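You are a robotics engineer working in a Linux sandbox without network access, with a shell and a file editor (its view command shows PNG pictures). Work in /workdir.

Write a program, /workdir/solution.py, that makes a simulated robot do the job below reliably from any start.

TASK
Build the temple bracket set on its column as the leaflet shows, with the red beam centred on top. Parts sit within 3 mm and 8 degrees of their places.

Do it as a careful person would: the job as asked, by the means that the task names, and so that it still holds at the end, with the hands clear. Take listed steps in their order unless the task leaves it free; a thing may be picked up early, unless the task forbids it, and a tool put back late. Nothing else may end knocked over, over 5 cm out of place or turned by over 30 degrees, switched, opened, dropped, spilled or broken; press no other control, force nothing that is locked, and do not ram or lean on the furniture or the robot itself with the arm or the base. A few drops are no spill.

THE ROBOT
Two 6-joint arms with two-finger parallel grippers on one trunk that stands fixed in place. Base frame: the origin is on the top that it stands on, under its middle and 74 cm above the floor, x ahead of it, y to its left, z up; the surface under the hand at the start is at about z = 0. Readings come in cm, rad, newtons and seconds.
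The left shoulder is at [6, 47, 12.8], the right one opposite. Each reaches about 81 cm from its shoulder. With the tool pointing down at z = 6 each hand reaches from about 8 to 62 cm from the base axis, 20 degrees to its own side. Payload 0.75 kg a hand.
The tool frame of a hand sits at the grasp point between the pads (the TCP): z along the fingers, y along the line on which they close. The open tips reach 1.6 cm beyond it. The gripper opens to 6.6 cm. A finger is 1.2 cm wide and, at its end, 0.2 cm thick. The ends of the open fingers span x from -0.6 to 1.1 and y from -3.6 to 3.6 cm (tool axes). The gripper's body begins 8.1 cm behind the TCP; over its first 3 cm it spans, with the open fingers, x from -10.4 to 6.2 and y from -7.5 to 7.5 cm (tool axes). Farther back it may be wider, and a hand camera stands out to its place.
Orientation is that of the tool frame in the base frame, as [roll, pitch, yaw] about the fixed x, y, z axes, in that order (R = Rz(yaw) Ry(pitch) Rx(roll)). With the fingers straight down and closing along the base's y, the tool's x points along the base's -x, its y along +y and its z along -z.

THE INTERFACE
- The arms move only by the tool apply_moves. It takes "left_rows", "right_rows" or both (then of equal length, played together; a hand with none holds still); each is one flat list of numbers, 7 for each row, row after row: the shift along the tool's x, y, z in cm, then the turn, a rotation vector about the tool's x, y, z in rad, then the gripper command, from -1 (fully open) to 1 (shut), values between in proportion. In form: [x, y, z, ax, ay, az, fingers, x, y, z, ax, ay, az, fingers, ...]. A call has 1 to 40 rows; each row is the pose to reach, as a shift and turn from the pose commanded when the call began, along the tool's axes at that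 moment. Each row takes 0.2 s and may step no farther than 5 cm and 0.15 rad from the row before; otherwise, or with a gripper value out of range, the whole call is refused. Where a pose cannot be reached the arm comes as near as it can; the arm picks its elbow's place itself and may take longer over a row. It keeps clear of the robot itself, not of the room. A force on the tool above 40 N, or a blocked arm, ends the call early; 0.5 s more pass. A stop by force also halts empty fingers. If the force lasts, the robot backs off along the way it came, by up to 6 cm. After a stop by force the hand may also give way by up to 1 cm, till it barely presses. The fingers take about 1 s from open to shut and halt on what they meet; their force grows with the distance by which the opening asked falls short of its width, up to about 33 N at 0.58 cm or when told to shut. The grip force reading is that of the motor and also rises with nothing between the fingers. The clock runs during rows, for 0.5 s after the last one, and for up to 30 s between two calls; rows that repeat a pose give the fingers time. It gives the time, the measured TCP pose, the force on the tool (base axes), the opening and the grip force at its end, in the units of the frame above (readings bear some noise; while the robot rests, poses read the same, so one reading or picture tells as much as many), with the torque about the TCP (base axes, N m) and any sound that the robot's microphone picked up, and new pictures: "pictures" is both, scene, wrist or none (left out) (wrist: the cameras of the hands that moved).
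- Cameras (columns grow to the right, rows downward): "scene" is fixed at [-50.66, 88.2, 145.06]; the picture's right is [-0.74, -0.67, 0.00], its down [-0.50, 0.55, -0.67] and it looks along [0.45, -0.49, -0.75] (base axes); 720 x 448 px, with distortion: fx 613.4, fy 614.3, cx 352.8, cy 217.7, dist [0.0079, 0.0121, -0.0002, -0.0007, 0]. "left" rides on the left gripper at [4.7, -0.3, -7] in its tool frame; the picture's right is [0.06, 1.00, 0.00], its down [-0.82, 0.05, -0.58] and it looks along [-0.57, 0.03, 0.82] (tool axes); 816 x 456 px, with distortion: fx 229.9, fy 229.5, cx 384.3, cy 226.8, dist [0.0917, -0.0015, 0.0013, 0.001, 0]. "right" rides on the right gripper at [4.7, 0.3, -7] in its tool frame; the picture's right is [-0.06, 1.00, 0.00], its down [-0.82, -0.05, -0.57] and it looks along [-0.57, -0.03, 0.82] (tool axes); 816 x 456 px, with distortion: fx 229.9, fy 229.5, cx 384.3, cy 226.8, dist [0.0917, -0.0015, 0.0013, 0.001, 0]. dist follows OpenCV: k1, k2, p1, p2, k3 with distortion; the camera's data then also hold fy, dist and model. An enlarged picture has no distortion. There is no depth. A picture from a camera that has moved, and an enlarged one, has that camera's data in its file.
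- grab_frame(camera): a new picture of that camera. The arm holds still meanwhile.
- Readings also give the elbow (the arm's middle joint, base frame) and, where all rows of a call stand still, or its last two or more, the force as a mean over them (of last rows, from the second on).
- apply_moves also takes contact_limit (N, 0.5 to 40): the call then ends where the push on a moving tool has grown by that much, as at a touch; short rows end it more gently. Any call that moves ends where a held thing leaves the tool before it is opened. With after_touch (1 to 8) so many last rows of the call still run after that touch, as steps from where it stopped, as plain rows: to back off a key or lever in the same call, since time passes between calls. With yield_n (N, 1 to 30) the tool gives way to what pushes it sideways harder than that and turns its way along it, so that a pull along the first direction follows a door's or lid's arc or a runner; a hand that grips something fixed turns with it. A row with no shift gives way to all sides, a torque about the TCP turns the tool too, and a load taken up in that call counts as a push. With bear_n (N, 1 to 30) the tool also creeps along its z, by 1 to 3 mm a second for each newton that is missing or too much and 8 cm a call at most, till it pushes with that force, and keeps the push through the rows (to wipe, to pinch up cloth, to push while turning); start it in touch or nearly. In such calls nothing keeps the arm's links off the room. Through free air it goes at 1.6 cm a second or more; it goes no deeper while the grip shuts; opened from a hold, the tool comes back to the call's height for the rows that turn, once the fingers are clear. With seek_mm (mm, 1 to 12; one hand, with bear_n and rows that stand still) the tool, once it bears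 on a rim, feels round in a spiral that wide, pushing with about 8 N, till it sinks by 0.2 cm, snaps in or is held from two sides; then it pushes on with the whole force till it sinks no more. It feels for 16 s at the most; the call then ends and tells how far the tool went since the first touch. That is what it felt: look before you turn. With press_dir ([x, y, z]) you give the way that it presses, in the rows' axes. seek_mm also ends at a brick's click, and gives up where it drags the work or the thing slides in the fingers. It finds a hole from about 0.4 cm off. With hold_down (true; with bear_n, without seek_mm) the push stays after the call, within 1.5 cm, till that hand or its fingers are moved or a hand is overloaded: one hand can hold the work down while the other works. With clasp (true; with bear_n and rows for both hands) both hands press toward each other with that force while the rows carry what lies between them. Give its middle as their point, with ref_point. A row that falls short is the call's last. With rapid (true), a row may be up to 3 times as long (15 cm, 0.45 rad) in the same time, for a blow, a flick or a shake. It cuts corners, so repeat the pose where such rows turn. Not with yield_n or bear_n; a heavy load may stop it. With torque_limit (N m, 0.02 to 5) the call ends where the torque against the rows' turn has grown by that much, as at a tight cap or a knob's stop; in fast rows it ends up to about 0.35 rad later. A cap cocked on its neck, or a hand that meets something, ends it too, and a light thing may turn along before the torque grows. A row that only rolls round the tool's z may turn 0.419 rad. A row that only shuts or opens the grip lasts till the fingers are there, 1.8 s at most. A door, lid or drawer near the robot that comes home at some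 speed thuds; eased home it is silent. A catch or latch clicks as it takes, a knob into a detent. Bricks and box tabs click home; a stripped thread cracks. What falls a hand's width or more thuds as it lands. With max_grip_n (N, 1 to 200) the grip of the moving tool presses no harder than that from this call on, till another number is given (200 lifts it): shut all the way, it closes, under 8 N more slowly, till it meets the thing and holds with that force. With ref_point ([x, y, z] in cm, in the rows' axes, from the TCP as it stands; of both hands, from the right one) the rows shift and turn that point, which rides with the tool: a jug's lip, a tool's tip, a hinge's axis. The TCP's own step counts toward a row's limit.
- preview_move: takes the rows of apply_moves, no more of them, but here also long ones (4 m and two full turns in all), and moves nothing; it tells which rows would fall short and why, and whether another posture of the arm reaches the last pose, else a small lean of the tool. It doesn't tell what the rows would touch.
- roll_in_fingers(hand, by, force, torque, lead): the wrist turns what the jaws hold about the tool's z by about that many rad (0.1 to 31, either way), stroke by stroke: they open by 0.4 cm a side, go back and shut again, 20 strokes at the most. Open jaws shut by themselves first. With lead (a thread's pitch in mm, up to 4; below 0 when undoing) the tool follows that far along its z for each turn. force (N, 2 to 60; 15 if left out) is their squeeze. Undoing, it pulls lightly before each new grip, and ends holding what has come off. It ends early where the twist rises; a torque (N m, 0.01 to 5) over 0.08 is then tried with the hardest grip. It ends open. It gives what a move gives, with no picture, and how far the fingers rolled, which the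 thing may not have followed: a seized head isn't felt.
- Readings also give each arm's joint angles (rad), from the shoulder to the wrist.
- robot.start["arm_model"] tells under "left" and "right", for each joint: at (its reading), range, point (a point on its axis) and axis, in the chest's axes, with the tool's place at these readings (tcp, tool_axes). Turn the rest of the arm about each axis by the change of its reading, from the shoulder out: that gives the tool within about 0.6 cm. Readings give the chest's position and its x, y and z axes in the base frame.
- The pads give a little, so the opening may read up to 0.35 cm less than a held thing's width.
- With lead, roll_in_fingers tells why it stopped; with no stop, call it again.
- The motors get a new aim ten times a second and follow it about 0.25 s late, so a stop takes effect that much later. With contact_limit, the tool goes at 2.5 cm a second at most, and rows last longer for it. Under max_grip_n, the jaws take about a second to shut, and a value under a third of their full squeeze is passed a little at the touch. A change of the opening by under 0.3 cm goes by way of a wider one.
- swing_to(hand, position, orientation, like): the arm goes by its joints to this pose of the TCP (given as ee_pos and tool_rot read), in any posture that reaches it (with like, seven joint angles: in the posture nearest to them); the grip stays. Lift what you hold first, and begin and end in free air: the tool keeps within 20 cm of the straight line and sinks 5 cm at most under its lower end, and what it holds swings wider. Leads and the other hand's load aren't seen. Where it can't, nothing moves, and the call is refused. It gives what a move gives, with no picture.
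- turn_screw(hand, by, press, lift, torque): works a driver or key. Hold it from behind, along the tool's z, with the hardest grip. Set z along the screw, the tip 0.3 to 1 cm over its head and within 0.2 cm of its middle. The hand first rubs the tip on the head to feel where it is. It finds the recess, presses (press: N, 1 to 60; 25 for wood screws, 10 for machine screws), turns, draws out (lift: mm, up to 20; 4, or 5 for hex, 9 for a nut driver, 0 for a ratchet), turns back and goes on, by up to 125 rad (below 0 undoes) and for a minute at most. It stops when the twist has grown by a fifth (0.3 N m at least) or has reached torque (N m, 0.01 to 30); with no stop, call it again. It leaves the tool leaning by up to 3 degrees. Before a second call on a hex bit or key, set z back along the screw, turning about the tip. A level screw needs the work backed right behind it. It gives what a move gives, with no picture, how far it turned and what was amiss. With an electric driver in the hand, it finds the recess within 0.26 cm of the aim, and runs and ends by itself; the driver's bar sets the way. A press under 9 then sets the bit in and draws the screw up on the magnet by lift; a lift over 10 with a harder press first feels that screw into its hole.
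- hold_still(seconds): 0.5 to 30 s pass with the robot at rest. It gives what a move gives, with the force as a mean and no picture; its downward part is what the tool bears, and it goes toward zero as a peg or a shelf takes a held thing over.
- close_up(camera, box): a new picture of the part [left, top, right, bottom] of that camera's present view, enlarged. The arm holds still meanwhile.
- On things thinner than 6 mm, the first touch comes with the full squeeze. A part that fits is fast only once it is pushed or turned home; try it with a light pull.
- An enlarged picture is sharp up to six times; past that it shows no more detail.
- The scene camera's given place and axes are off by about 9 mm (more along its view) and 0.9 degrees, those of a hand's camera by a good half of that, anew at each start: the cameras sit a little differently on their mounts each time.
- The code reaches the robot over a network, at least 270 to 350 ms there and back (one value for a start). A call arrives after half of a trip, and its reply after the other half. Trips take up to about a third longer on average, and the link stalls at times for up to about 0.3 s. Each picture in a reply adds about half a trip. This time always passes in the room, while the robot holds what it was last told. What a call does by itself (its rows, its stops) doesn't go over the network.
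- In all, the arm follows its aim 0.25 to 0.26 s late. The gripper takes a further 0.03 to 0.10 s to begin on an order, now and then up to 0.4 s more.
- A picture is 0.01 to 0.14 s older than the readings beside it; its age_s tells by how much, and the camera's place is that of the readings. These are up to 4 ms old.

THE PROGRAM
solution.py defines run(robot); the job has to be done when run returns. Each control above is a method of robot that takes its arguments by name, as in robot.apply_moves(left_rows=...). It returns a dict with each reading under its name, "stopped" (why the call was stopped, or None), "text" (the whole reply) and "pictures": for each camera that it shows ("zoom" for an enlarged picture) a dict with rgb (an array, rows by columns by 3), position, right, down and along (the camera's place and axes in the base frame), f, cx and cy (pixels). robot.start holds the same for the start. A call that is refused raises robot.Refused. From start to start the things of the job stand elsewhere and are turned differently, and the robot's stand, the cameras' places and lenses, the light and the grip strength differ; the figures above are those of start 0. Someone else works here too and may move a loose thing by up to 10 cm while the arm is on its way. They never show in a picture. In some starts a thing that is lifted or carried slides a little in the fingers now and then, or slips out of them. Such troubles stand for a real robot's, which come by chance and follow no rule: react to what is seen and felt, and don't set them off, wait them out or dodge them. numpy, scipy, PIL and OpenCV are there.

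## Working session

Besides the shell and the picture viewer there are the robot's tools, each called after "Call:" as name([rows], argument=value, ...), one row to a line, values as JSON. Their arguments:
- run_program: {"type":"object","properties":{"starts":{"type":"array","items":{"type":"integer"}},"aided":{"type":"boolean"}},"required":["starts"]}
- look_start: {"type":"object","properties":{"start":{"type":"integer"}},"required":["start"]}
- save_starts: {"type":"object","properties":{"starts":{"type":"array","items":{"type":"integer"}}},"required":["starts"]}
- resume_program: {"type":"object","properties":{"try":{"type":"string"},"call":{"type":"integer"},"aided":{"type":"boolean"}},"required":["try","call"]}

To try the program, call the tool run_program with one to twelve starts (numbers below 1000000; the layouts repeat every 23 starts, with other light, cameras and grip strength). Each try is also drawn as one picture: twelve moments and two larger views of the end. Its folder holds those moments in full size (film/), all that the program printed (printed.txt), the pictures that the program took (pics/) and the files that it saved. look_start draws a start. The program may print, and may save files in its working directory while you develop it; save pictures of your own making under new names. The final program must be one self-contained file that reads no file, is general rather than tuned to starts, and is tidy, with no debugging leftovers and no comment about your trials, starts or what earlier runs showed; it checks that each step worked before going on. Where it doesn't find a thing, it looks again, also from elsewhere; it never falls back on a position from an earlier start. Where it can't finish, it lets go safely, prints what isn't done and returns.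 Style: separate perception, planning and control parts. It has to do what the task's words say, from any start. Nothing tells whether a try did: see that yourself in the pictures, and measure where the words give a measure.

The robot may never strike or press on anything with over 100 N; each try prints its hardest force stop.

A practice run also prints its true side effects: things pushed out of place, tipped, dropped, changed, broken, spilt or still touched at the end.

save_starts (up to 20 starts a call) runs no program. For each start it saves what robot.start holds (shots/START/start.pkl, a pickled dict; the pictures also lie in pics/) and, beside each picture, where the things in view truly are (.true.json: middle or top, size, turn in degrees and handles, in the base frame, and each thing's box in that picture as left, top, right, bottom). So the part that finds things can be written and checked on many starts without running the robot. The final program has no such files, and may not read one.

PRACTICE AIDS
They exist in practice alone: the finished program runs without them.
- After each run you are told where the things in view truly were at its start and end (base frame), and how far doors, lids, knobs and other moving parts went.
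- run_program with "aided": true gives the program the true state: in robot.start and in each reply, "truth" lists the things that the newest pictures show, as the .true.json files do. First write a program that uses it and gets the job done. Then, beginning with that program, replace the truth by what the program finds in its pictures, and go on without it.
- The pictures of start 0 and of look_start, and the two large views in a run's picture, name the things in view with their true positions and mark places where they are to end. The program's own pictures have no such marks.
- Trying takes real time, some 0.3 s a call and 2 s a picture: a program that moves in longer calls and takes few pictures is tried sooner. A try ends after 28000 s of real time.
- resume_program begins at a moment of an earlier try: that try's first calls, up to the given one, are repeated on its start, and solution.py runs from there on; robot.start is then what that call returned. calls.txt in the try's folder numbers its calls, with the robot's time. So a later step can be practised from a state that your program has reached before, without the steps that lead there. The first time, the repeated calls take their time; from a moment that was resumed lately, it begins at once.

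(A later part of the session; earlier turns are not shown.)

```bash
cd /workdir; cat src/j_build.py
```

```text
# ======================================================================
# Control: the job
# ======================================================================

REST = {"left": pose((34, 44, 26), DOWN), "right": pose((32, -42, 27), DOWN)}
LOOKOUTS = {"left": [(20, 26), (42, 26), (45, 12), (22, 8)],
            "right": [(20, -12), (42, -14), (24, -30), (45, -32), (45, -46), (28, -46)]}

MOST_ACTIONS, MOST_SETBACKS = 36, 10  # for one step


def outlook(side, x, y, height):
    """A pose that looks down on a place, leaning outward as far as the reach demands."""
    heading = np.arctan2(y - SHOULDER[side][1], x - SHOULDER[side][0])
    for lean in np.arange(0, 1.0, 0.1):
        tool = pose((x, y, 0), rot_z(heading) @ rot_y(-lean) @ DOWN) @ pose((0, 0, -height / np.cos(lean)))
        if stretch(side, tool) < 57:
            break
    return tool


def within_reach(arm, tool):
    """The pose, drawn in toward the shoulder if the arm cannot stretch so far."""
    inward = (SHOULDER[arm.side] - tool[:3, 3]) * (1, 1, 0)
    for _ in range(60):
        tool = shifted(tool, 0.3 * inward / length(inward) * (stretch(arm.side, arm.reading_for(tool)) > 59.7))
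    return tool


class Joining:
    """Guides a held part into its seat by sight.

    Wood grips wood so well that a part moved sideways under load drags the others over.
    So a part that stands on something is lifted, lined up anew and lowered again.
    """

    # Offsets from its course at which the part is tried in turn.
    probes = [(0, 0)] * 3 + [(0.06, 0), (-0.06, 0), (0, 0.06), (0, -0.06), (0.12, 0), (-0.12, 0)]

    def __init__(self, bench, arm, step, choice):
        self.bench, self.arm, self.step, self.choice = bench, arm, step, choice
        self.part = arm.held
        self.span = np.clip(self.part.shape.high[0], 2.5, 6)
        self.tolerance = np.r_[0.02, 0.02, 0.06, np.array([0.06, 0.06, 0.025]) / self.span]
        self.narrows = [step.entry]  # heights at which the part has to be well lined up
        self.truing = False

    def seat(self):
        built = self.bench.built
        frame = built[0].pose @ self.step.place if self.truing else seat_of(self.step, built)
        return alike_poses(self.step.kind, frame)[self.choice]

    def offset(self):
        return offset_from(self.part.pose, self.seat())

    def height(self):
        return self.offset()[2]

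    def course(self, height):
        """The part's pose over its seat on the way in."""
        return pose(height * UP)

    def above(self, height, probe=(0, 0)):
        return self.seat() @ shifted(self.course(height), (*probe, 0)) @ inverse(self.part.local)

    def miss(self, probe):
        offset = self.offset()
        return np.abs(offset[:2] - self.course(offset[2])[:2, 3] - probe) + (0, self.span * abs(offset[5]) / 3)

    def observe(self):
        if not self.bench.sight_structure(self.arm, self.part, *grip_plays(self.part)):
            self.bench.find_structure()
            raise Setback(f"the {self.part.kind.name} and its seat do not show clearly")

    def nudge(self, height, probe=(0, 0)):
        self.arm.nudge(self.above(max(height, 0.1), probe), self.part.pose[:3, 3], self.tolerance)
        self.observe()

    def line_up(self, level, probe):
        for allowed in np.arange(0.07, 0.13, 0.008):
            self.nudge(level + 0.35, probe)
            if self.miss(probe).max() < allowed and self.height() > level + 0.1:
                break

    def get_past(self, level):
        standing = level
        for probe in self.probes:
            self.line_up(standing, probe)
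            for depth in (0.4, 0.5, 0.55):
                self.nudge(level - depth, probe)
                if self.height() < level - 0.28:
                    return
                if self.miss(probe).max() > 0.14:
                    break
            standing = max(self.height(), level)
        raise Setback(f"the {self.part.kind.name} does not go in")

    def lower(self):
        """Goes down until the part is home or stands on something."""
        before = np.inf
        while 0.25 < self.height() < before - 0.15:
            before = self.height()
            self.nudge(before - 0.55)
        return self.height() < 0.45

    def true_up(self):
        """Brings a seated long part into line with the column; the parts below follow within their play."""
        self.truing = True
        for allowed in np.arange(0.08, 0.15, 0.012):
            along, aside, _, _, _, turn = np.abs(self.offset())
            if max(1.3 * along, aside + 0.7 * self.part.shape.high[0] * turn) > allowed or self.height() > 0.35:
                self.nudge(0.12)

    def join(self):
        self.observe()
        self.arm.slide_to(self.above(self.step.entry + 1.1))
        self.observe()
        for level in self.narrows:
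            self.get_past(level)
        for _ in range(4):
            if self.lower():
                return self.true_up() if self.part.kind.material != WOOD else None
            self.get_past(self.height() + 0.05)
        raise Setback(f"the {self.part.kind.name} does not go home")


class Lapping(Joining):
    """Joins a black arm to a reddish one. Their notches fit too closely to meet by sight alone.

    So the black arm first enters the notch below with its full section, which lines the two up.
    Tilted a little, it then goes down at a slant, so that the lower cheek of its own notch catches.
    """

    def __init__(self, *arguments):
        super().__init__(*arguments)
        self.narrows.append(ARM_HEIGHT / 2 - 0.07)
        self.toward_hand = np.sign(carry(inverse(self.part.local), PAD)[0])
        self.notch = np.zeros(2)  # where the reddish arm's notch lies while nothing drags at it

    def course(self, height):
        along = self.toward_hand * np.interp(height, (0.4, 0.9, 2.3), (0, -0.16, 0.43))
        drift = self.notch * (ramp(height, 0.4, 0.9), ramp(height, 1.8, 2.3))
        return pose((along + drift[0], drift[1], height), rot_y(0.11 * self.toward_hand * ramp(height, 0.3, 1.2)))

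    def miss(self, probe):
        return super().miss(probe) * (0.5 if self.height() > 2 else 1, 1)

    def observe(self):
        super().observe()
        if self.height() > 1.4:
            self.notch = np.clip(offset_from(self.bench.built[-1].pose, self.seat())[:2], (-0.12, -0.5), (0.12, 0.5))


class Builder:
    def __init__(self, robot):
        self.troubles = (Setback, robot.Refused)
        self.arms = [Arm(robot, side) for side in SIDES]
        self.bench = Bench(robot, self.arms)
        self.unsettled = None  # a part left on the structure that is not known to be in its place
        self.move = None  # by which the held part was taken

    # ---- getting about

    def obstacles(self, arm):
        other = next(other for other in self.arms if other is not arm)
        return self.bench.fixed() + self.bench.loose + other.bodies() + [*filter(None, (other.held, self.unsettled))]

    def park(self, *arms):
        for arm in arms:
            if length(difference(arm.tool.pose, REST[arm.side]) * (1, 1, 1, 10, 10, 10)) > 4:
                arm.travel_to(REST[arm.side], self.obstacles(arm))

    def go(self, arm, target):
        self.park(*(other for other in self.arms if other is not arm and not other.held))
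        arm.expect_error_at(target)
        arm.travel_to(within_reach(arm, target), self.obstacles(arm))

    def withdraw(self, arm, rise):
        raised, back = way_out(arm.tool.pose, rise)
        arm.slide_to(within_reach(arm, raised))
        if not arm.held:
            arm.width = FULL_OPENING
        arm.slide_to(within_reach(arm, back), 3)

    def nearest_arm(self, point):
        return min(self.arms, key=lambda arm: length(point[:2] - SHOULDER[arm.side][:2]))

    def holder(self):
        return next((arm for arm in self.arms if arm.held), None)

    # ---- finding things

    def begin(self):
        """Finds the cameras, the room and the parts."""
        bench = self.bench
        for arm in self.arms:
            self.park(arm)
            if not bench.calibrate(arm):
                raise Setback(f"the {arm.side} camera does not show the fingers clearly")
        bench.survey()
        bench.measure_room()
        for column in [part for part in bench.loose if part.kind is COLUMN]:
            arm = self.nearest_arm(column.middle)
            self.go(arm, outlook(arm.side, *column.middle[:2], 19))
            if bench.scan(arm, column.middle, 20, 7):
                bench.recentre(arm)
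                bench.measure_room()
        self.search()
        bench.built = [part for part in bench.loose if part.kind is COLUMN]
        bench.loose.remove(*bench.built)

    def search(self):
        """Looks for missing parts with the hands' cameras."""
        for arm in self.arms:
            for x, y in LOOKOUTS[arm.side]:
                if self.bench.missing():
                    near_structure = any(length(part.middle[:2] - (x, y)) < 18 for part in self.bench.built[1:])
                    self.go(arm, outlook(arm.side, x, y, 26 if near_structure else 20))
                    self.bench.scan(arm, np.array([x, y]), 22)
        for kind in self.bench.missing():
            raise Setback(f"a {kind.name} is not to be seen")

    def look_around(self):
        self.park(*self.arms)
        self.bench.survey()
        self.search()

    # ---- handling parts

    def planner(self, step):
        return Planner(self.arms, self.bench.fixed(), self.bench.loose, step, seat_of(step, self.bench.built))

    def take(self, move):
        arm, part, giver = move.arm, move.part, self.holder()
        if move.cost >= HOPELESS:
            raise Setback(f"the {part.kind.name} cannot be taken")
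        planned = part.pose
        arm.width = FULL_OPENING
        self.go(arm, way_out(planned @ move.tool, 2.6)[1])
        if part.parent:
            self.require_sight(arm, part)
        else:
            self.bench.scan(arm, planned[:3, 3], 18, sought=part)
            if part not in self.bench.loose or length(difference(part.pose, planned) * (1, 1, 1, 8, 8, 8)) > 2:
                raise Setback(f"the {part.kind.name} is not where it was")
        self.straddle(move)
        self.close_on(move)
        if giver:
            giver.held = None
            giver.set_fingers(FULL_OPENING)
        self.withdraw(giver or arm, 2.6)

    def require_sight(self, arm, part):
        if not self.bench.sight(arm, part):
            raise Setback(f"the {part.kind.name} does not show under the hand")

    def straddle(self, move):
        """Brings the open fingers around the part, by sight."""
        arm, part = move.arm, move.part
        arm.width = min(move.grasp.width + 1.5, FULL_OPENING)
        arm.slide_to(way_out(part.pose @ move.tool, 2.6)[0], 2.5)
        self.require_sight(arm, part)
        arm.slide_to(way_out(part.pose @ move.tool, 0.15)[0])
        for _ in range(4):
            self.require_sight(arm, part)
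            grip = carry(arm.tool.pose, PAD)
            miss = np.abs(carry(part.pose @ move.tool, PAD) - grip).max()
            if 0.1 < miss < 1.5:
                arm.nudge(part.pose @ move.tool, grip, np.array([0.04, 0.04, 0.06, 0.02, 0.02, 0.015]))
            if miss < 0.3:
                return
        raise Setback(f"the hand does not get around the {part.kind.name}")

    def close_on(self, move):
        arm, part = move.arm, move.part
        seen = inverse(arm.tool.pose) @ part.pose
        arm.set_fingers(0)
        if abs(arm.opening - move.grasp.width + 0.05) > 0.35:
            arm.set_fingers(move.grasp.width + 1.5)
            raise Setback(f"the fingers did not close squarely on the {part.kind.name}")
        slip = difference(seen @ move.tool @ pose(PAD), pose(PAD)) * (1, 0, 1, 0, 1, 0)
        if part in self.bench.loose:
            self.bench.loose.remove(part)
        part.attach(arm.tool)
        part.expected = part.local = moved(pose(PAD), slip) @ pose(-PAD) @ inverse(move.grasp.tool)
        arm.held, self.unsettled, self.move = part, None, move

    def require_held(self, arm):
        if not self.bench.sight_held(arm):
            raise Setback(f"the {arm.held.kind.name} does not show in the hand")

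    def let_go(self, arm):
        part, arm.held = arm.held, None
        part.attach(None)
        arm.set_fingers(arm.opening + 0.9)
        return part

    def best_alike(self, arm, frame, obstacles):
        """Which of the alike poses at a place the held part is best brought to."""
        arm.expect_error_at(frame @ inverse(arm.held.local))
        costs = place_costs(arm, arm.held.kind, frame, [arm.grasp()], obstacles, 2)
        return costs.argmin()

    def set_down(self, arm, spot):
        part = arm.held
        if spot is None:
            raise Setback(f"there is no place to set the {part.kind.name} down")
        spot = alike_poses(part.kind, spot)[self.best_alike(arm, spot, self.bench.fixed() + self.bench.loose)]
        self.go(arm, shifted(spot, 5.5 * UP) @ inverse(part.local))
        self.bench.sight_held(arm)
        arm.slide_to(shifted(spot, 1.2 * UP) @ inverse(part.local), 2)
        arm.slide_to(shifted(spot, -0.4 * UP) @ inverse(part.local), 0.6)
        self.let_go(arm)
        part.local = spot if fallen(spot) else upright(*part.pose[:2, 3], 0, yaw_of(part.pose))
        self.bench.loose.append(part)
        self.withdraw(arm, 2.6)
        if tilt_of(spot) > 0.05:
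            self.bench.scan(arm, part.middle, 12, sought=part)

    def hand_over(self, giver, step):
        """Rights a long part by passing it to the other hand."""
        frame, move = self.planner(step).handover(giver)
        if move.cost < HOPELESS:
            self.go(giver, frame @ inverse(giver.held.local))
            self.require_held(giver)
        self.take(move)

    # ---- building

    def insert(self, arm, step):
        bench = self.bench
        choice = self.best_alike(arm, seat_of(step, bench.built), bench.fixed())
        joining = (Lapping if step.kind.material == BLACK else Joining)(bench, arm, step, choice)
        self.go(arm, joining.above(step.entry + 3.2))
        joining.join()
        offset = joining.offset()
        part = self.unsettled = self.let_go(arm)
        part.local = joining.seat() @ upright(*offset[:2], 0, offset[5])
        part.attach(bench.built[step.base])
        self.withdraw(arm, 2)
        self.inspect(arm, step)

    def inspect(self, arm, step):
        """Checks that the part just left on the structure sits in its place."""
        part, bench = self.unsettled, self.bench
        if not bench.sight_structure(arm, part, 2 * play_of(part.kind), UNKNOWN_SEAT):
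            self.unsettled = None
            raise Setback(f"the {part.kind.name} does not show on the structure")
        seat = seat_of(step, bench.built)
        offset = offset_from(nearest_alike(part.kind, part.pose, seat), seat)
        if (np.abs(offset) > (0.2, 0.2, 0.25, 0.08, 0.08, 0.12)).any():
            raise Setback(f"the {part.kind.name} does not sit right")
        part.expected = part.local = inverse(part.parent.pose) @ seat @ upright(*offset[:2], 0, offset[5])
        bench.built.append(part)
        self.unsettled = None

    def advance(self, step, setbacks):
        """Does the next thing that the step needs."""
        bench, arm = self.bench, self.holder()
        if step.kind is COLUMN:
            self.begin()
        elif arm:
            self.move.uses += 1
            if self.move.uses == 1 and self.move.spot is not None:
                self.set_down(arm, self.move.spot)
            elif self.move.uses <= 2 and self.move.spot is None and self.move.grasp.builds:
                self.insert(arm, step)
            elif self.move.uses <= 3 and arm.holds_sideways():
                self.hand_over(arm, step)
            else:
                self.set_down(arm, self.planner(step).spot_for_held(arm))
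        elif bench.missing() and not self.unsettled:
            self.look_around()
        else:
            parts = [self.unsettled] if self.unsettled else [part for part in bench.loose if part.kind is step.kind]
            self.take(self.planner(step).plan(parts, 1.5 * max(setbacks - 1, 0)))

    def get_clear(self):
        """After a setback: notes a part that has slipped out, and backs the hands off whatever they are near."""
        for arm in sorted(self.arms, key=lambda arm: arm.held is not None):
            if arm.held:
                arm.set_fingers(0)
                if arm.opening < min(self.move.grasp.width - 0.6, 2):
                    arm.held = None
            if clearance(carry(arm.tool.pose, arm.outline_points()), self.obstacles(arm)).min() < 1.5:
                self.withdraw(arm, 3)
            if not arm.held:
                arm.width = FULL_OPENING

    def attempt(self, action, *arguments):
        try:
            action(*arguments)
        except self.troubles as trouble:
            print(f"Setback: {trouble}")
            return False
        return True

    def build(self):
        for number, step in enumerate(STEPS):
            setbacks = 0
            for _ in range(MOST_ACTIONS):
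                if len(self.bench.built) == number and setbacks < MOST_SETBACKS:
                    if not self.attempt(self.advance, step, setbacks):
                        setbacks += 1
                        self.attempt(self.get_clear)
            if len(self.bench.built) == number:
                print("Not done: " + ", ".join(later.kind.name for later in STEPS[number:]))
                if arm := self.holder():
                    self.attempt(self.set_down, arm, self.planner(step).spot_for_held(arm))
                break
        for arm in self.arms:
            self.attempt(self.park, arm)


def run(robot):
    Builder(robot).build()
```

```bash
cd /workdir; cat src/h_arm.py src/i_watch.py
```

```text
# ======================================================================
# Control: one arm
# ======================================================================


class Setback(Exception):
    """Something did not go as planned; the job goes on from what is seen then."""


def camera_pose(data):
    axes = np.array([data["right"], data["down"], data["along"]]).T
    return pose(data["position"], Rotation.from_matrix(axes).as_matrix())


def enlarged(robot, name, camera, box):
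    reply = robot.close_up(camera=name, box=[float(edge) for edge in box])
    return Picture(reply["pictures"]["zoom"], camera)


class Arm:
    """Moves one hand. It works in true poses, which pictures keep apart from the read ones.

    Friction holds each joint until its command leads by a certain angle, so commands are given
    that lead, and joints that are to stay are commanded to the middle of that dead band.
    """

    def __init__(self, robot, side):
        self.robot, self.side = robot, side
        self.command = self.reading = self.pose_in(robot.start)
        self.tool = Body(HAND_SHAPE, self.reading)
        lens = robot.start["pictures"][side]
        self.camera = Body(None, inverse(self.reading) @ camera_pose(lens), self.tool)
        self.full_view = Picture(lens, self.camera)
        self.fingers = [Body(shape, parent=self.tool) for shape in FINGERS.values()]
        self.width = FULL_OPENING
        self.slack = np.zeros(6)  # how far each joint's dead band lies off its model
        self.travelled = 100.0  # since the hand's pose was last seen
        self.errors_seen = []
        self.held = None
        self.take_in(robot.start)

    def pose_in(self, reply):
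        """The hand's pose from the joint angles, which are read with less noise than the pose itself."""
        mirror = (-1, 1, 1, -1, 1, -1) if self.side == "left" else 1
        return tool_at(self.side, np.delete(reply[f"{self.side}_joint angles"], 2) * mirror)

    def take_in(self, reply):
        error, before = self.error, self.reading
        self.reading = self.pose_in(reply)
        self.tool.local = moved(self.reading, error)
        self.travelled += length(difference(self.reading, before) * (1, 1, 1, 15, 15, 15))
        self.opening = reply[f"{self.side}_opening"]
        for side, finger in zip(FINGERS, self.fingers):
            finger.local = pose((0, side * self.opening / 2, 0))

    @property
    def error(self):
        return difference(self.tool.local, self.reading)

    @property
    def joints(self):
        return joints_for(self.side, self.reading)

    @property
    def doubt(self):
        """The likely error of the hand's pose."""
        return np.repeat([min(0.05 + 0.025 * self.travelled, 0.6), min(0.004 + 0.0015 * self.travelled, 0.03)], 3)

    def confirm(self):
        """Notes that a picture has just shown where the hand is."""
        self.travelled = 0.0
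        self.errors_seen.append((self.reading, self.error))

    def expect_error_at(self, target):
        """Takes on the error last seen in poses like this one."""
        if self.errors_seen:
            poses, errors = zip(*self.errors_seen)
            unlike = np.array([length(difference(target, seen) * (1, 1, 1, 8, 8, 3)) for seen in poses])
            weights = np.exp((unlike.min() - unlike) / 4) * np.linspace(0.1, 1, len(poses))
            self.tool.local = moved(self.reading, np.average(errors, axis=0, weights=weights))

    def reading_for(self, target):
        return moved(target, -self.error)

    def bodies(self):
        return [self.tool, *self.fingers, *link_bodies(self.side, self.joints)]

    def outline_points(self):
        points = [finger_points(max(self.opening, self.width)), HAND_POINTS]
        if self.held:
            points.append(carry(self.held.local, grid(zip(self.held.shape.low, self.held.shape.high), 3.3)))
        return np.concatenate(points)

    def grasp(self):
        return Grasp(inverse(self.held.local), self.opening, 0, True)

    def holds_sideways(self):
        return abs(self.held.local[1, 2]) > 0.7

    def look(self, top=0.0, bottom=0.66):
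        """A picture of a band of the hand camera's view."""
        width, height = self.full_view.size
        half = (bottom - top) * width / 2
        middle = np.clip(self.full_view.centre[0], half, width - half)
        return enlarged(self.robot, self.side, self.camera,
                        [middle - half, top * height, middle + half, bottom * height])

    def lead(self, joints, way):
        """How far the command must lead each joint to move it that way, or to leave it (way 0)."""
        reach = UPPER_ARM * np.sin(joints[1] + BEND) + FOREARM * np.sin(joints[1] + joints[2])
        band = np.array([2.7, max(0.42 * reach, 9), 7, 4.3, 4.7, 3]) / 1000
        return self.slack + band * (way - np.array([0, 0.9, 0, 0, 0, 0]))

    def rows(self, commands):
        grip = 1 - 2 * self.width / FULL_OPENING
        return {f"{self.side}_rows": [float(value) for command in commands
                                      for value in (*offset_from(command, self.command), grip)]}

    def refuses(self, target):
        """Whether the robot would keep the hand from a pose, as being too near to its base."""
        reading = shifted(self.reading_for(target), 0.02 * (SHOULDER[self.side] - target[:3, 3]) * (1, 1, 0))
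        if clearance(carry(reading, np.r_[finger_points(FULL_OPENING), HAND_POINTS]), BERTHS).min() > 1:
            return False
        path = densify(np.array([self.joints, joints_for(self.side, reading)]), 0.3)
        return "fall short" in self.robot.preview_move(**self.rows(links(self.side, path)[2]))["text"]

    def send(self, commands):
        for first in range(0, len(commands), 40):
            batch = commands[first:first + 40]
            reply = self.robot.apply_moves(**self.rows(batch))
            self.command = batch[-1]
            self.take_in(reply)
            if reply["stopped"]:
                self.command, self.slack = self.reading, np.zeros(6)
                raise Setback(f"the {self.side} arm was stopped: {reply['stopped']}")
            if "out of reach" in reply["text"]:
                self.anchor(reply)

    def anchor(self, reply):
        """After rows that fell short the commanded pose is unknown; this sets it to the read one."""
        self.command = self.reading
        self.take_in(self.robot.swing_to(hand=self.side, position=reply[f"{self.side}_ee_pos"],
                                         orientation=reply[f"{self.side}_tool_rot"],
                                         like=reply[f"{self.side}_joint angles"]))

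    def learn_slack(self, before, way, gain):
        lag = joints_for(self.side, self.command) - self.joints
        surprise = lag - self.lead(self.joints, way)
        followed = ((self.joints - before) * way > 0.002) | (surprise * way > 0)
        self.slack += np.clip(gain * surprise * followed, -0.02 * gain ** 2, 0.02 * gain ** 2)

    def follow(self, path, pace):
        """Goes along rows of joint angles at the given number of cm a row."""
        aims = [joints_for(self.side, self.command)]
        for start, end in zip(path, path[1:]):
            way = np.clip((end - start) / 0.002, -1, 1)
            aims += [start + self.lead(start, way), end + self.lead(end, way)]
        commands = [self.command]
        for leg in (aims[:2], aims[1:]):
            poses = links(self.side, densify(np.array(leg), 0.006))[2]
            for here, following in zip(poses, poses[1:]):
                step = difference(following, commands[-1])
                if length(step[:3]) > pace or length(step[3:]) > 0.14:
                    commands.append(here)
            commands.append(poses[-1])
        self.send(commands[1:])
        self.learn_slack(path[-2], way, 0.6)

    def slide_to(self, target, pace=1.5):
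        """Moves the hand straight to a pose."""
        step = difference(self.reading_for(target), self.reading)
        shares = np.linspace(0, 1, int(length(step[:3]) / 3) + 2)
        path = [joints_for(self.side, moved(self.reading, share * step)) for share in shares]
        if np.abs(np.diff(path, axis=0)).max() > 1.5:
            raise Setback(f"the {self.side} wrist is at its limit")
        self.follow(np.maximum(path, (-4, -4, BEND + 0.12, -4, -4, -4)), pace)

    def travel_to(self, target, obstacles):
        self.expect_error_at(target)
        path = find_path(self, joints_for(self.side, self.reading_for(target)), obstacles + BERTHS)
        if path is None:
            raise Setback(f"no free way for the {self.side} arm")
        self.follow(path, 4.5)
        if length(target[:3, 3] - self.tool.pose[:3, 3]) > 2.5:
            raise Setback(f"the {self.side} arm fell short")

    def nudge(self, target, point, tolerance):
        """A fine move of a point that rides on the hand. Each joint that moves lands a little
        at random, so only those move that do more good than harm."""
        joints = self.joints
        there = carry(target @ inverse(self.tool.pose), point)
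        wanted = np.r_[there - point, difference(target, self.tool.pose)[3:]] / tolerance
        anchor = pose(carry(inverse(self.tool.pose), point))
        poses = links(self.side, np.r_[[joints], joints + 1e-4 * np.eye(6)])[2] @ anchor
        effect = np.array([difference(other, poses[0]) / tolerance for other in poses[1:]]).T / 1e-4
        scatter = ((effect * (0.0008, 0.0015, 0.0015, 0.0015, 0.0015, 0.002)) ** 2).sum(0)
        options = []
        for chosen in itertools.product((0, 1), repeat=6):
            turn = np.linalg.solve((effect * chosen).T @ (effect * chosen) + 300 * np.eye(6), (effect * chosen).T @ wanted)
            options.append((((effect @ turn - wanted) ** 2).sum() + 300 * turn @ turn + scatter @ chosen, turn))
        turn = min(options, key=lambda option: option[0])[1]
        way = np.sign(turn)
        aims = np.array([joints_for(self.side, self.command), joints + self.lead(joints, 0.7 * way),
                         joints + turn + self.lead(joints, way)])
        self.send(list(links(self.side, densify(aims, 0.03)[1:])[2]))
        self.learn_slack(joints, way, 0.3)

    def set_fingers(self, width):
        self.width = min(width, FULL_OPENING)
        self.send([self.command])


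# ======================================================================
# Perception: keeping track of the bench
# ======================================================================

NEEDED = {kind: sum(step.kind is kind for step in STEPS) for kind in KINDS}
BENCH_LOW, BENCH_HIGH = np.array([0.0, -84.0]), np.array([76.0, 42.0])

# Likely errors along and about a part's own axes.
UNKNOWN_SEAT = np.array([0.25, 0.12, 0.45, 0.04, 0.06, 0.05])
SIDE_VIEW = np.array([0.6, 0.6, 0.3, 0.012, 0.012, 0.05])
TILTED = np.array([0.2, 0.2, 0.2, 0.03, 0.03, 0.02])

# How far a held part is likely to shift about the pads, and how far it may slip, in the tool's axes.
IN_GRIP = np.array([0.06, 0.04, 0.05, 0.012, 0.025, 0.012])
SLIPPED = np.array([0.5, 0.1, 0.4, 0.03, 0.15, 0.04])


def play_of(kind):
    """How far a part can shift once it is built in."""
    if kind is LARGE_BLOCK:
        return np.array([0.03, 0.03, 0.01, 0.006, 0.006, 0.02])
    if kind is SMALL_BLOCK:
        return np.array([0.03, 0.03, 0.015, 0.006, 0.006, 0.04])
    return np.array([0.08, 0.04, 0.015, 0.008, 0.008, 0.012])


class Bench:
    """What stands where, as the cameras show it."""

    def __init__(self, robot, arms):
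        self.robot, self.arms = robot, arms
        lens = robot.start["pictures"]["scene"]
        self.scene = Body(None, camera_pose(lens))
        self.scene_view = Picture(lens, self.scene)
        self.loose, self.built, self.room = [], [], []
        self.left_end = 10.0
        self.side_camera = None  # the scene camera, swinging about the column

    def fixed(self):
        """What must not be touched. Left of the kit, the bench is taken to be full of other things."""
        self.left_end = max([self.left_end] + [carry(part.pose, part.shape.corners)[:, 1].max() for part in self.loose])
        return [TABLE, MAST, *BASES, Body(CLUTTER, pose((0, self.left_end, 0))), *self.room, *self.built]

    def unbuilt(self):
        return [kind for kind in KINDS if any(step.kind is kind for step in STEPS[len(self.built):])]

    def missing(self):
        present = [part.kind for part in self.loose + self.built + [arm.held for arm in self.arms if arm.held]]
        return [kind for kind in KINDS if present.count(kind) < NEEDED[kind]]

    def scene_picture(self, points, camera=None):
        pixels = np.clip(self.scene_view.project(np.array(points)), 0, self.scene_view.size)
        return enlarged(self.robot, "scene", camera or self.scene, [*pixels.min(0), *pixels.max(0)])

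    def robot_bodies(self):
        return [MAST, *BASES, *(body for arm in self.arms for body in arm.bodies())]

    def survey(self):
        """Finds the loose parts anew with the scene camera."""
        found = {}
        for first in np.linspace(BENCH_LOW[1], BENCH_HIGH[1] - 42, 4):
            picture = self.scene_picture(cuboid((BENCH_LOW[0], BENCH_HIGH[0]), (first, first + 42), [0]))
            low, high = (BENCH_LOW[0], first - 8), (BENCH_HIGH[0], first + 50)
            found |= find_parts(picture, self.unbuilt(), low, high, covers=self.robot_bodies() + self.built)
        for part in distinct(found, 0.65):
            self.adopt(part)

    def adopt(self, part):
        if part.kind in self.missing() and not any(overlap(part, other) for other in self.loose + self.built):
            self.loose.append(part)

    def measure_room(self):
        picture = self.scene_picture(cuboid((20, 75), (-90, 30), [0]))
        outermost = min(carry(part.pose, part.shape.corners)[:, 1].min() for part in self.loose + self.built)
        leaflet = find_leaflet(picture)
        behind = Body(block((0, 30), (-150, 150), (-1, 150)), pose((leaflet.pose[0, 3] + 19.5, 0, 0)))
        self.room = [find_wall(picture, 1, min(outermost - 1.5, SHOULDER["right"][1] - 9), -95, (20, 70)),
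                     leaflet, behind]

    def recentre(self, arm):
        """Shifts all that the scene camera has placed so that it agrees with an arm's readings."""
        shift = -arm.error[:3] * (1, 1, 0)
        for body in [self.scene, arm.tool, *self.loose]:
            body.local = shifted(body.local, shift)
        arm.errors_seen.clear()
        arm.confirm()

    def calibrate(self, arm):
        """Finds where the hand's camera sits, from the outline of the fingers."""
        freedom = {arm.camera: np.array([0.3, 0.3, 0.5, 0.005, 0.005, 0.005])}
        matches = best_fit([arm.look(0.2, 0.75)], arm.fingers, freedom, tries=40, enough=1)
        return all(match.holds(0.75) for match in matches.values())

    def scan(self, arm, centre, radius, reach=2.5, sought=None):
        """Looks for parts around a place with a hand's camera. Those that lie within reach of where
        they were known to be tell where the hand is. A sought part that is not there is given up."""
        picture = arm.look(0, 0.75)
        covers = arm.fingers + self.built
        doubt = np.array([0, 0, 0.6, 0.04, 0.04, 0])
        found = find_parts(picture, self.unbuilt(), centre[:2] - radius, centre[:2] + radius, doubt, covers,
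                           [sought] if sought else [])
        known = {part: old for part in found for old in self.loose if part.kind is old.kind and apart(part, old) < reach}
        parts = distinct({part: sureness + 0.25 * (part in known) for part, sureness in found.items()}, 0.8)
        if parts:
            freedom = {part: in_own_axes(part.pose, SLIDE) for part in parts}
            freedom[arm.tool] = np.array([0.05, 0.05, 0.5, 0.035, 0.035, 0.005])
            matches = best_fit([picture], parts, freedom, covers, tries=4)
            parts = [part for part in parts if matches[part].holds()]
        pairs = {}
        for part, old in sorted(itertools.product(parts, self.loose), key=lambda pair: apart(*pair)):
            if part.kind is old.kind and apart(part, old) < reach and part not in pairs and old not in pairs.values():
                pairs[part] = old
        unmoved = {part: old for part, old in pairs.items() if length(turn_between(part, old)[:2]) < 0.1}
        if unmoved:
            register([arm.tool, *parts], unmoved)
            arm.confirm()
        if sought and sought not in pairs.values():
            self.loose.remove(sought)
        for part, old in pairs.items():
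            old.local = nearest_alike(old.kind, part.pose, old.pose)
        for part in parts:
            self.adopt(part)
        return bool(pairs)

    def sight(self, arm, part):
        """Finds the hand's pose over a part that it is about to take."""
        if part.rides_on(self.built[0]):
            return self.sight_structure(arm, part, play_of(part.kind), UNKNOWN_SEAT)
        others = [other for other in self.loose if other is not part and apart(other, part) < 14]
        picture, covers, before = arm.look(), self.robot_bodies() + self.built, arm.tool.local
        doubt = arm.doubt * (2 if part.parent else 1)
        best_fit([picture], [part], {arm.tool: doubt}, covers, 8)
        if fit([picture], [part], {arm.tool: doubt / 2}, covers + others)[part].holds():
            arm.confirm()
            return True
        arm.tool.local = before
        return False

    def sight_held(self, arm):
        """Finds the held part's pose in the hand."""
        part = arm.held
        play, wide_play = grip_plays(part)
        return settle([arm.look()], [part], {part: play}, {part: (wide_play, [part])}, arm.fingers)[part].holds(0.5)

    def side_picture(self, bodies):
        """A picture of the structure from the scene camera, whose pose is fitted to the bodies."""
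        column = self.built[0].pose
        if not self.side_camera:
            self.side_camera = Body(None, self.scene.local)
            self.side_camera.attach(Body(None, column))
        picture = self.scene_picture(carry(column, round_taper([(9, 0), (13, 21)])), self.side_camera)
        pivot = self.side_camera.parent
        settle([picture], bodies, {pivot: SIDE_VIEW / 6}, {pivot: (SIDE_VIEW, self.built)}, self.robot_bodies())
        return picture

    def sight_structure(self, arm, part, play, wide_play):
        """Finds the hand's pose at the structure, and that of a part on or over it.
        The hand's camera alone will do for a held block; all else is seen from the side as well."""
        bodies, pictures, covers = [*self.built, part], [arm.look()], arm.fingers
        freedom = {arm.tool: arm.doubt, **{old: play_of(old.kind) for old in self.built[1:]}, part: play}
        before = {node: node.local for node in freedom}
        matches = settle(pictures, bodies, freedom, {arm.tool: (np.maximum(arm.doubt, TILTED), self.built)}, covers)
        if not overall([matches[old] for old in self.built]).holds(0.55):
            restore(before)
            return False
        if part is not arm.held or part.kind.material != WOOD:
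            pictures.append(self.side_picture(bodies))
            freedom[self.side_camera.parent] = SIDE_VIEW / 6
            covers = self.robot_bodies()
        freedom[arm.tool] = np.minimum(arm.doubt, TILTED / 3)
        matches = settle(pictures, bodies, freedom, {part: (wide_play, [part])}, covers)
        arm.confirm()
        return matches[part].holds(0.5)

    def find_structure(self):
        """Finds the structure with the scene camera, in case it has been moved."""
        column, covers = self.built[0], self.robot_bodies()
        picture, before = self.scene_picture(carry(column.pose, round_taper([(19, 0), (22, 20)]))), column.local
        matches = settle([picture], self.built, {column: 2 * SLIDE}, {}, covers)
        for _ in range(150):
            if overall(matches.values()).holds(0.7, 40):
                break
            column.local = before @ upright(*RANDOM.uniform(-11, 11, 2), 0, RANDOM.normal(0, 0.3))
            fit([picture], self.built, {column: 4 * SLIDE}, covers)
            matches = fit([picture], self.built, {column: SLIDE}, covers)
        if not overall(matches.values()).holds(0.7, 40) or length(difference(column.local, before) * (1, 1, 1, 8, 8, 8)) < 1:
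            column.local = before
        else:
            self.side_camera = None


def grip_plays(part):
    """How far a held part is likely to have shifted, and how far it may have slipped."""
    lengthwise = np.array([0.2 * (part.kind is BEAM), 0, 0, 0, 0, 0])  # its ends are out of sight when it is taken
    return in_own_axes(part.local, IN_GRIP) + lengthwise, in_own_axes(part.local, SLIPPED)


def apart(first, second):
    return length((first.middle - second.middle)[:2])


def turn_between(first, second):
    return difference(second.pose, nearest_alike(first.kind, first.pose, second.pose))[3:]


def register(bodies, pairs):
    """Turns and shifts bodies together so that the new poses in the pairs agree with the old ones."""
    turns = np.array([turn_between(new, old)[2] for new, old in pairs.items()])
    turns = turns[np.abs(turns) < 0.15]
    change = upright(0, 0, 0, np.median(turns) if turns.size else 0)
    change[:2, 3] = np.median([old.middle - carry(change, new.middle) for new, old in pairs.items()], axis=0)[:2]
    for body in bodies:
        body.local = change @ body.local
```

```bash
cd /workdir; cat src/c_fit.py src/f_kin.py
```

```text
# ======================================================================
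# Perception: fitting shapes to the edges in a picture
# ======================================================================

# Each material's log(red / green) and log(green / blue), less those of grey things.
TINT = np.array([(0, 0), (0.13, 0.3), (0.45, 0.2), (0.85, 0.12), (-0.02, -0.05), (0.2, 0.7), (0, 0), (0, 0)])
BLOOM = 0.3  # pixels by which a material may seem to spread over its neighbours

# A fit's rounds: first and last window (in likely errors), least window (in pixels),
# thinning of the samples, and the weight of one sample.
ROUNDS = [(1, 0.1, 1.5, 2, 0.15), (0.2, 0.02, 1, 1.5, 0.3), (0.04, 0.005, 0.7, 1, 0.5)]


def tint_of(rgb):
    return -np.diff(np.log(np.maximum(rgb, 0) + 10), axis=-1)


class Picture:
    """A picture without distortion, and the camera that took it."""

    def __init__(self, data, camera):
        self.rgb = np.asarray(data["rgb"], np.float32)
        self.size = np.array(self.rgb.shape[1::-1])
        self.focal = data["f"]
        self.centre = np.array([data["cx"], data["cy"]])
        self.camera = camera

    def project(self, points):
        local = carry(inverse(self.camera.pose), points)
        return local[..., :2] / np.maximum(local[..., 2:], 0.01) * self.focal + self.centre

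    def rays(self, pixels):
        flat = (pixels - self.centre) / self.focal
        return np.c_[flat, np.ones(len(flat))] @ self.camera.pose[:3, :3].T

    def holds(self, pixels, border=0):
        return ((pixels >= border) & (pixels <= self.size - 1 - border)).all(-1)


def read_pixels(image, pixels):
    return cv2.remap(image, pixels.astype(np.float32), None, cv2.INTER_LINEAR,
                     borderMode=cv2.BORDER_REPLICATE)


def cast(bodies, eye, rays):
    """Depth, normal and material of what each ray meets first."""
    depth = np.full(len(rays), 1e4)
    normal = np.zeros_like(rays)
    material = np.full(len(rays), ANYTHING)
    unit = rays / length(rays)[:, None]
    for body in bodies:
        frame = body.pose
        origin = carry(inverse(frame), eye)
        for solid in body.shape.solids:
            toward = frame[:3, :3] @ (solid.centre - origin)
            close = np.flatnonzero(toward @ toward - (unit @ toward) ** 2 < solid.radius ** 2)
            if not close.size:
                continue
            normals = solid.planes[:, :3] @ frame[:3, :3].T
            slope = rays[close] @ normals.T + 1e-12
            crossing = -(solid.planes[:, :3] @ origin + solid.planes[:, 3]) / slope
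            entries = np.where(slope < 0, crossing, -np.inf)
            entry = entries.max(1)
            hit = (entry > 0) & (entry < np.where(slope > 0, crossing, np.inf).min(1)) & (entry < depth[close])
            depth[close[hit]] = entry[hit]
            normal[close[hit]] = normals[entries[hit].argmax(1)]
            material[close[hit]] = solid.material
    return depth, normal, material


def edge_points(body, picture, spacing):
    """Points along a body's contours and sharp front edges, and the edges' directions."""
    frame = body.pose
    start, end, first, second = body.shape.edges.transpose(1, 0, 2)
    eye = carry(inverse(frame), picture.camera.pose[:3, 3])
    facing = ((eye - start) * first).sum(1) > 0, ((eye - start) * second).sum(1) > 0
    drawn = (facing[0] != facing[1]) | (facing[0] & ((first * second).sum(1) < 0.6))
    angle = np.arctan2(length(np.cross(start - eye, end - eye)), ((start - eye) * (end - eye)).sum(1))
    counts = np.diff(np.cumsum(drawn * angle * picture.focal / spacing).astype(int), prepend=0)
    edge = np.repeat(np.arange(len(counts)), counts)
    share = (np.arange(len(edge)) - (np.cumsum(counts) - counts)[edge] + 0.5) / counts[edge]
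    run = (end - start)[edge]
    return carry(frame, start[edge] + share[:, None] * run), run @ frame[:3, :3].T


class Outline:
    """Samples of the edges that the bodies should show in a picture."""

    def __init__(self, picture, bodies, spacing, covers=()):
        self.picture, self.bodies = picture, bodies
        found = [edge_points(body, picture, spacing) for body in bodies]
        owner = np.repeat(np.arange(len(bodies)), [len(points) for points, _ in found])
        points, runs = map(np.concatenate, zip(*found))
        inside = picture.holds(picture.project(points), 5)
        owner, points, runs = owner[inside], points[inside], runs[inside]
        pixels = picture.project(points)
        along = picture.project(points + 1e-3 * runs) - pixels
        across = along @ [[0, 1], [-1, 0]] / (length(along)[:, None] + 1e-12)

        eye = picture.camera.pose[:3, 3]
        rays = picture.rays(np.concatenate([pixels - 2 * across, pixels + 2 * across, pixels]))
        depth, normal, material = cast([*bodies, *covers], eye, rays)
        step = np.abs(((eye + rays * depth[:, None] - np.tile(points, (3, 1))) * normal).sum(1))
        depth, material, step = (values.reshape(3, -1) for values in (depth, material, step))
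        normal = normal.reshape(3, -1, 3)
        visible = depth[2] > (points - eye) @ picture.camera.pose[:3, 2] - 0.03
        sides = material[:2]
        fold = ((normal[0] * normal[1]).sum(1) < 0.8) | (step[:2].max(0) > 0.2)
        real = (sides[0] != sides[1]) | (fold & np.isin(sides[0], (WOOD, REDDISH, RED)))
        keep = visible & real & (sides != UNSURE).all(0)
        self.owner, self.points = owner[keep], points[keep]
        self.pixels, self.across = pixels[keep], across[keep]
        self.sides = sides[:, keep]
        self.contrast = self.sides[0] != self.sides[1]

    def slopes(self, nodes):
        """How far each sample shifts across its edge as each node moves along and about its own axes."""
        camera = self.picture.camera
        local = carry(inverse(camera.pose), self.points)
        pull = np.c_[self.across, -(self.across * local[:, :2]).sum(1) / local[:, 2]]
        pull = pull @ camera.pose[:3, :3].T * self.picture.focal / local[:, 2:]
        columns = [np.zeros((len(pull), 0))]
        for node in nodes:
            frame = node.pose
            sign = np.array([body.rides_on(node) for body in self.bodies], int) - camera.rides_on(node)
            twist = np.cross(self.points - frame[:3, 3], pull)
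            columns.append(np.c_[pull @ frame[:3, :3], twist @ frame[:3, :3]] * sign[self.owner, None])
        return np.hstack(columns)

    def bloom_slopes(self):
        each = np.eye(len(TINT))
        return each[self.sides[0]] - each[self.sides[1]]

    def rarity(self):
        """Weights by which the few samples on a long part's ends count as much as the many along it."""
        peers = (self.owner[:, None] == self.owner) & self.contrast
        return 1 / (((self.across @ self.across.T) ** 4 * peers).sum(1) + 12)

    def candidates(self, reach):
        """Offsets of the picture's edges near each sample, and how well each suits the materials."""
        if not len(self.pixels):
            return np.zeros((0, 6)), np.zeros((0, 6))
        steps = np.arange(-reach - 3, reach + 4)
        line = self.pixels[:, None] + steps[:, None] * self.across[:, None]
        along = (self.across @ [[0, 1], [-1, 0]])[:, None]
        profile = np.mean([read_pixels(self.picture.rgb, line + k * along) for k in range(-2, 3)], axis=0)
        rough = self.contrast & np.isin(self.sides, (STONE, ANYTHING)).all(0)
        if rough.any():  # stone differs from the table by its speckles alone
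            strips = [read_pixels(self.picture.rgb, line[rough] + k * along[rough]) for k in range(-12, 13, 2)]
            profile[rough] = 130 * np.tanh(np.std(strips, axis=0) / (0.15 * np.mean(strips, axis=0) + 2))
        change = length(gaussian_filter1d(profile, 0.9, axis=1, order=1))
        before, here, after = change[:, 2:-4], change[:, 3:-3], change[:, 4:-2]
        peak = (here > before) & (here >= after) & (here > 0.5 * np.maximum(change[:, 1:-5], change[:, 5:-1]))
        offset = steps[3:-3] + np.clip(0.5 * (before - after) / np.minimum(before - 2 * here + after, -1e-6), -1, 1)

        smooth = gaussian_filter1d(profile, 0.8, axis=1)
        tint, light = tint_of(smooth), smooth.mean(-1) + 10
        faint = 1.5 + 0.025 * light[:, 3:-3]
        weight = peak * here ** 2 / (here ** 2 + faint ** 2) * self.picture.holds(line[:, 3:-3], 2)
        weight = weight * self.suitability(tint[:, 6:] - tint[:, :-6], np.log(light[:, 6:] / light[:, :-6]), rough)
        best = np.argsort(-weight, axis=1)[:, :6]
        return np.take_along_axis(offset, best, 1), np.take_along_axis(weight, best, 1)

    def suitability(self, tint_step, light_step, rough):
        wanted = (TINT[self.sides[1]] - TINT[self.sides[0]])[:, None]
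        size = length(wanted) + 1e-6
        share = (tint_step * wanted).sum(-1) / size
        tinted = ramp(share / size, 0.1, 0.4) * ramp(share / (length(tint_step) + 1e-6), 0.6, 0.85)
        darker = self.sides == np.where(rough, ANYTHING, BLACK)
        brightening = light_step * np.where(darker[0], 1, -1)[:, None]
        dark = np.where(rough[:, None], ramp(brightening, 0.2, 0.7), 0.3 + 0.7 * ramp(brightening, 0.05, 0.35))
        alike = 0.7 * ramp(length(tint_step), 0.45, 0.25)
        return np.where(size > 0.2, tinted, np.where(self.contrast[:, None], dark, alike))


@dataclass
class Match:
    """How well a body's outline lies on edges of the pictures."""
    samples: int  # on borders between materials
    border: float  # share of those that lie on a suitable edge
    folds: float  # strength of the edges under the samples within one material

    def holds(self, share=0.6, samples=12):
        return self.samples >= samples and self.border >= share


def agree(slopes, offsets, weights, stiffness, start, widths, trust):
    """The step that brings samples onto edges, looked for in ever narrower windows."""
    step = np.zeros(len(start))
    for width in widths:
        miss = offsets - (slopes @ step)[:, None]
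        odds = weights * np.exp(-0.5 * (miss / width[:, None]) ** 2)
        odds *= (trust / width ** 2 / (odds.sum(1) + 0.15))[:, None]
        normal = slopes.T @ (slopes * odds.sum(1)[:, None]) + np.diag(stiffness)
        step = np.linalg.solve(normal, slopes.T @ (odds * offsets).sum(1) - stiffness * start)
    return step


def fit(pictures, bodies, freedom, covers=(), spacing=5.0, scatter=0.0):
    """Moves nodes so that the bodies lie on the pictures' edges, and gives each body's Match.

    freedom maps each node that may move to its likely error along and about its own axes.
    With scatter, the search begins that many likely errors off, at random.
    """
    nodes = list(freedom)
    expected = [node.local if node.expected is None else node.expected for node in nodes]
    for node in nodes:
        node.local = node.local @ moved(np.eye(4), scatter * RANDOM.normal(size=6) * freedom[node])
    blooms = len(pictures) * len(TINT)
    sigma = np.concatenate([*freedom.values(), np.full(blooms, BLOOM)]) + 1e-5
    for wide, narrow, floor, thinning, trust in ROUNDS:
        outlines = [Outline(picture, bodies, spacing * thinning, covers) for picture in pictures]
        slopes = np.c_[np.concatenate([outline.slopes(nodes) for outline in outlines]),
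                       block_diag(*(outline.bloom_slopes() for outline in outlines))]
        spread = np.minimum(length(slopes * sigma), 40)
        reach = int(min(2.5 * wide * spread.max(initial=0) + 5, 70))
        offsets, weights = map(np.concatenate, zip(*(outline.candidates(reach) for outline in outlines)))
        contrast = np.concatenate([outline.contrast for outline in outlines])
        usable = weights * (contrast | (spread * wide < 4))[:, None]
        start = np.concatenate([*(offset_from(node.local, old) for node, old in zip(nodes, expected)),
                                np.zeros(blooms)])
        widths = np.hypot(floor, np.geomspace(wide, narrow, 10)[:, None] * spread)
        step = agree(slopes, offsets, usable, sigma ** -2, start, widths, trust)
        for node, own in zip(nodes, step[:-blooms].reshape(-1, 6)):
            node.local = node.local @ moved(np.eye(4), own)

    strength = (weights * (np.abs(offsets - (slopes @ step)[:, None]) < 1.5)).max(1)
    owner = np.concatenate([outline.owner for outline in outlines])
    rarity = np.concatenate([outline.rarity() for outline in outlines])
    matches = {}
    for index, body in enumerate(bodies):
        border, folds = (owner == index) & contrast, strength[(owner == index) & ~contrast]
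        matches[body] = Match(border.sum(), rarity[border] @ (strength[border] > 0.15) / (rarity[border].sum() + 1e-9),
                              folds.sum() / (len(folds) + 2))
    return matches


def overall(matches):
    """The Match of several bodies together."""
    counts = np.array([match.samples for match in matches])
    shares = counts / max(counts.sum(), 1)
    return Match(counts.sum(), shares @ [match.border for match in matches],
                 shares @ [match.folds for match in matches])


def best_fit(pictures, bodies, freedom, covers=(), tries=6, enough=0.88, witnesses=None):
    """Fits from several beginnings, until one is good enough, and keeps the best."""
    beginning = {node: node.local for node in freedom}
    results = []
    for attempt in range(tries):
        restore(beginning)
        matches = fit(pictures, bodies, freedom, covers, scatter=1.2 * (attempt > 0))
        total = overall([matches[body] for body in witnesses or bodies])
        merit = total.border * total.samples / (total.samples + 5)
        results.append((merit + 0.2 * total.folds, matches, {node: node.local for node in freedom}))
        if merit >= enough:
            break
    _, matches, poses = max(results, key=lambda result: result[0])
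    restore(poses)
    return matches


def settle(pictures, bodies, freedom, wide, covers):
    """A fit that searches farther where it must. wide maps nodes to their greater
    likely errors and to the bodies that show whether the node has been found."""
    matches = best_fit(pictures, bodies, freedom, covers, 3, 0.8)
    for node, (sigma, witnesses) in wide.items():
        near = overall([matches[body] for body in witnesses])
        if near.border < 0.8:
            before, expected = {node: node.local for node in freedom}, node.expected
            best_fit(pictures, bodies, {node: sigma}, covers, 10, witnesses=witnesses)
            node.expected = None if expected is None else node.local
            farther = best_fit(pictures, bodies, freedom, covers, 1)
            far = overall([farther[body] for body in witnesses])
            if far.border * min(far.samples / max(near.samples, 1), 1) > near.border + 0.05:
                matches = farther
            else:
                restore(before)
                node.expected = expected
    return matches


def restore(poses):
    for node, local in poses.items():
        node.local = local


# ======================================================================
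# Planning: kinematics
# ======================================================================

SIDES = ("left", "right")
SHOULDER = {"left": np.array([6, 47, 12.8]), "right": np.array([6, -47, 12.8])}
UPPER_ARM, FOREARM, HAND, BEND = 30.585, 30.0, 19.97, 0.196
LOWEST = np.array([-3.0, -1.7, 0.1, -2.9, 0.15, -2.95])
HIGHEST = np.array([3.0, 1.17, 3.0, 2.9, 2.12, 2.95])
FULL_OPENING = 6.6
DOWN = np.diag([-1.0, 1.0, -1.0])


def links(side, joints):
    """Elbows, wrists and tool poses for rows of joint angles."""
    waist, shoulder, elbow = np.transpose(joints)[:3]
    upper = Rotation.from_euler("ZY", np.c_[waist, shoulder + BEND])
    fore = Rotation.from_euler("ZY", np.c_[waist, shoulder + elbow])
    hand = (fore * Rotation.from_euler("ZYZ", np.asarray(joints)[:, 3:])).as_matrix()
    elbows = SHOULDER[side] + upper.apply(UPPER_ARM * UP)
    wrists = elbows + fore.apply(FOREARM * UP)
    tools = np.tile(np.eye(4), (len(hand), 1, 1))
    tools[:, :3, :3], tools[:, :3, 3] = hand, wrists + HAND * hand[:, :, 2]
    return elbows, wrists, tools


def tool_at(side, joints):
    return links(side, [joints])[2][0]


def stretch(side, tool):
    """Distance from the shoulder to the wrist."""
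    return length(tool[:3, 3] - HAND * tool[:3, 2] - SHOULDER[side])


def joints_for(side, tool):
    """Joint angles for a tool pose, elbow up. Out of reach, the arm points straight at it."""
    wrist = tool[:3, 3] - HAND * tool[:3, 2] - SHOULDER[side]
    span = np.clip(length(wrist), 1, UPPER_ARM + FOREARM - 1e-3)
    lift = np.arccos((UPPER_ARM ** 2 + span ** 2 - FOREARM ** 2) / (2 * UPPER_ARM * span))
    fold = np.arccos((UPPER_ARM ** 2 + FOREARM ** 2 - span ** 2) / (2 * UPPER_ARM * FOREARM))
    waist = np.arctan2(wrist[1], wrist[0])
    shoulder = np.arctan2(length(wrist[:2]), wrist[2]) - lift - BEND
    elbow = np.pi - fold + BEND
    rest = (rot_z(waist) @ rot_y(shoulder + elbow)).T @ tool[:3, :3]
    return np.array([waist, shoulder, elbow, np.arctan2(rest[1, 2], rest[0, 2]),
                     np.arccos(np.clip(rest[2, 2], -1, 1)), np.arctan2(rest[2, 1], -rest[2, 0])])
```

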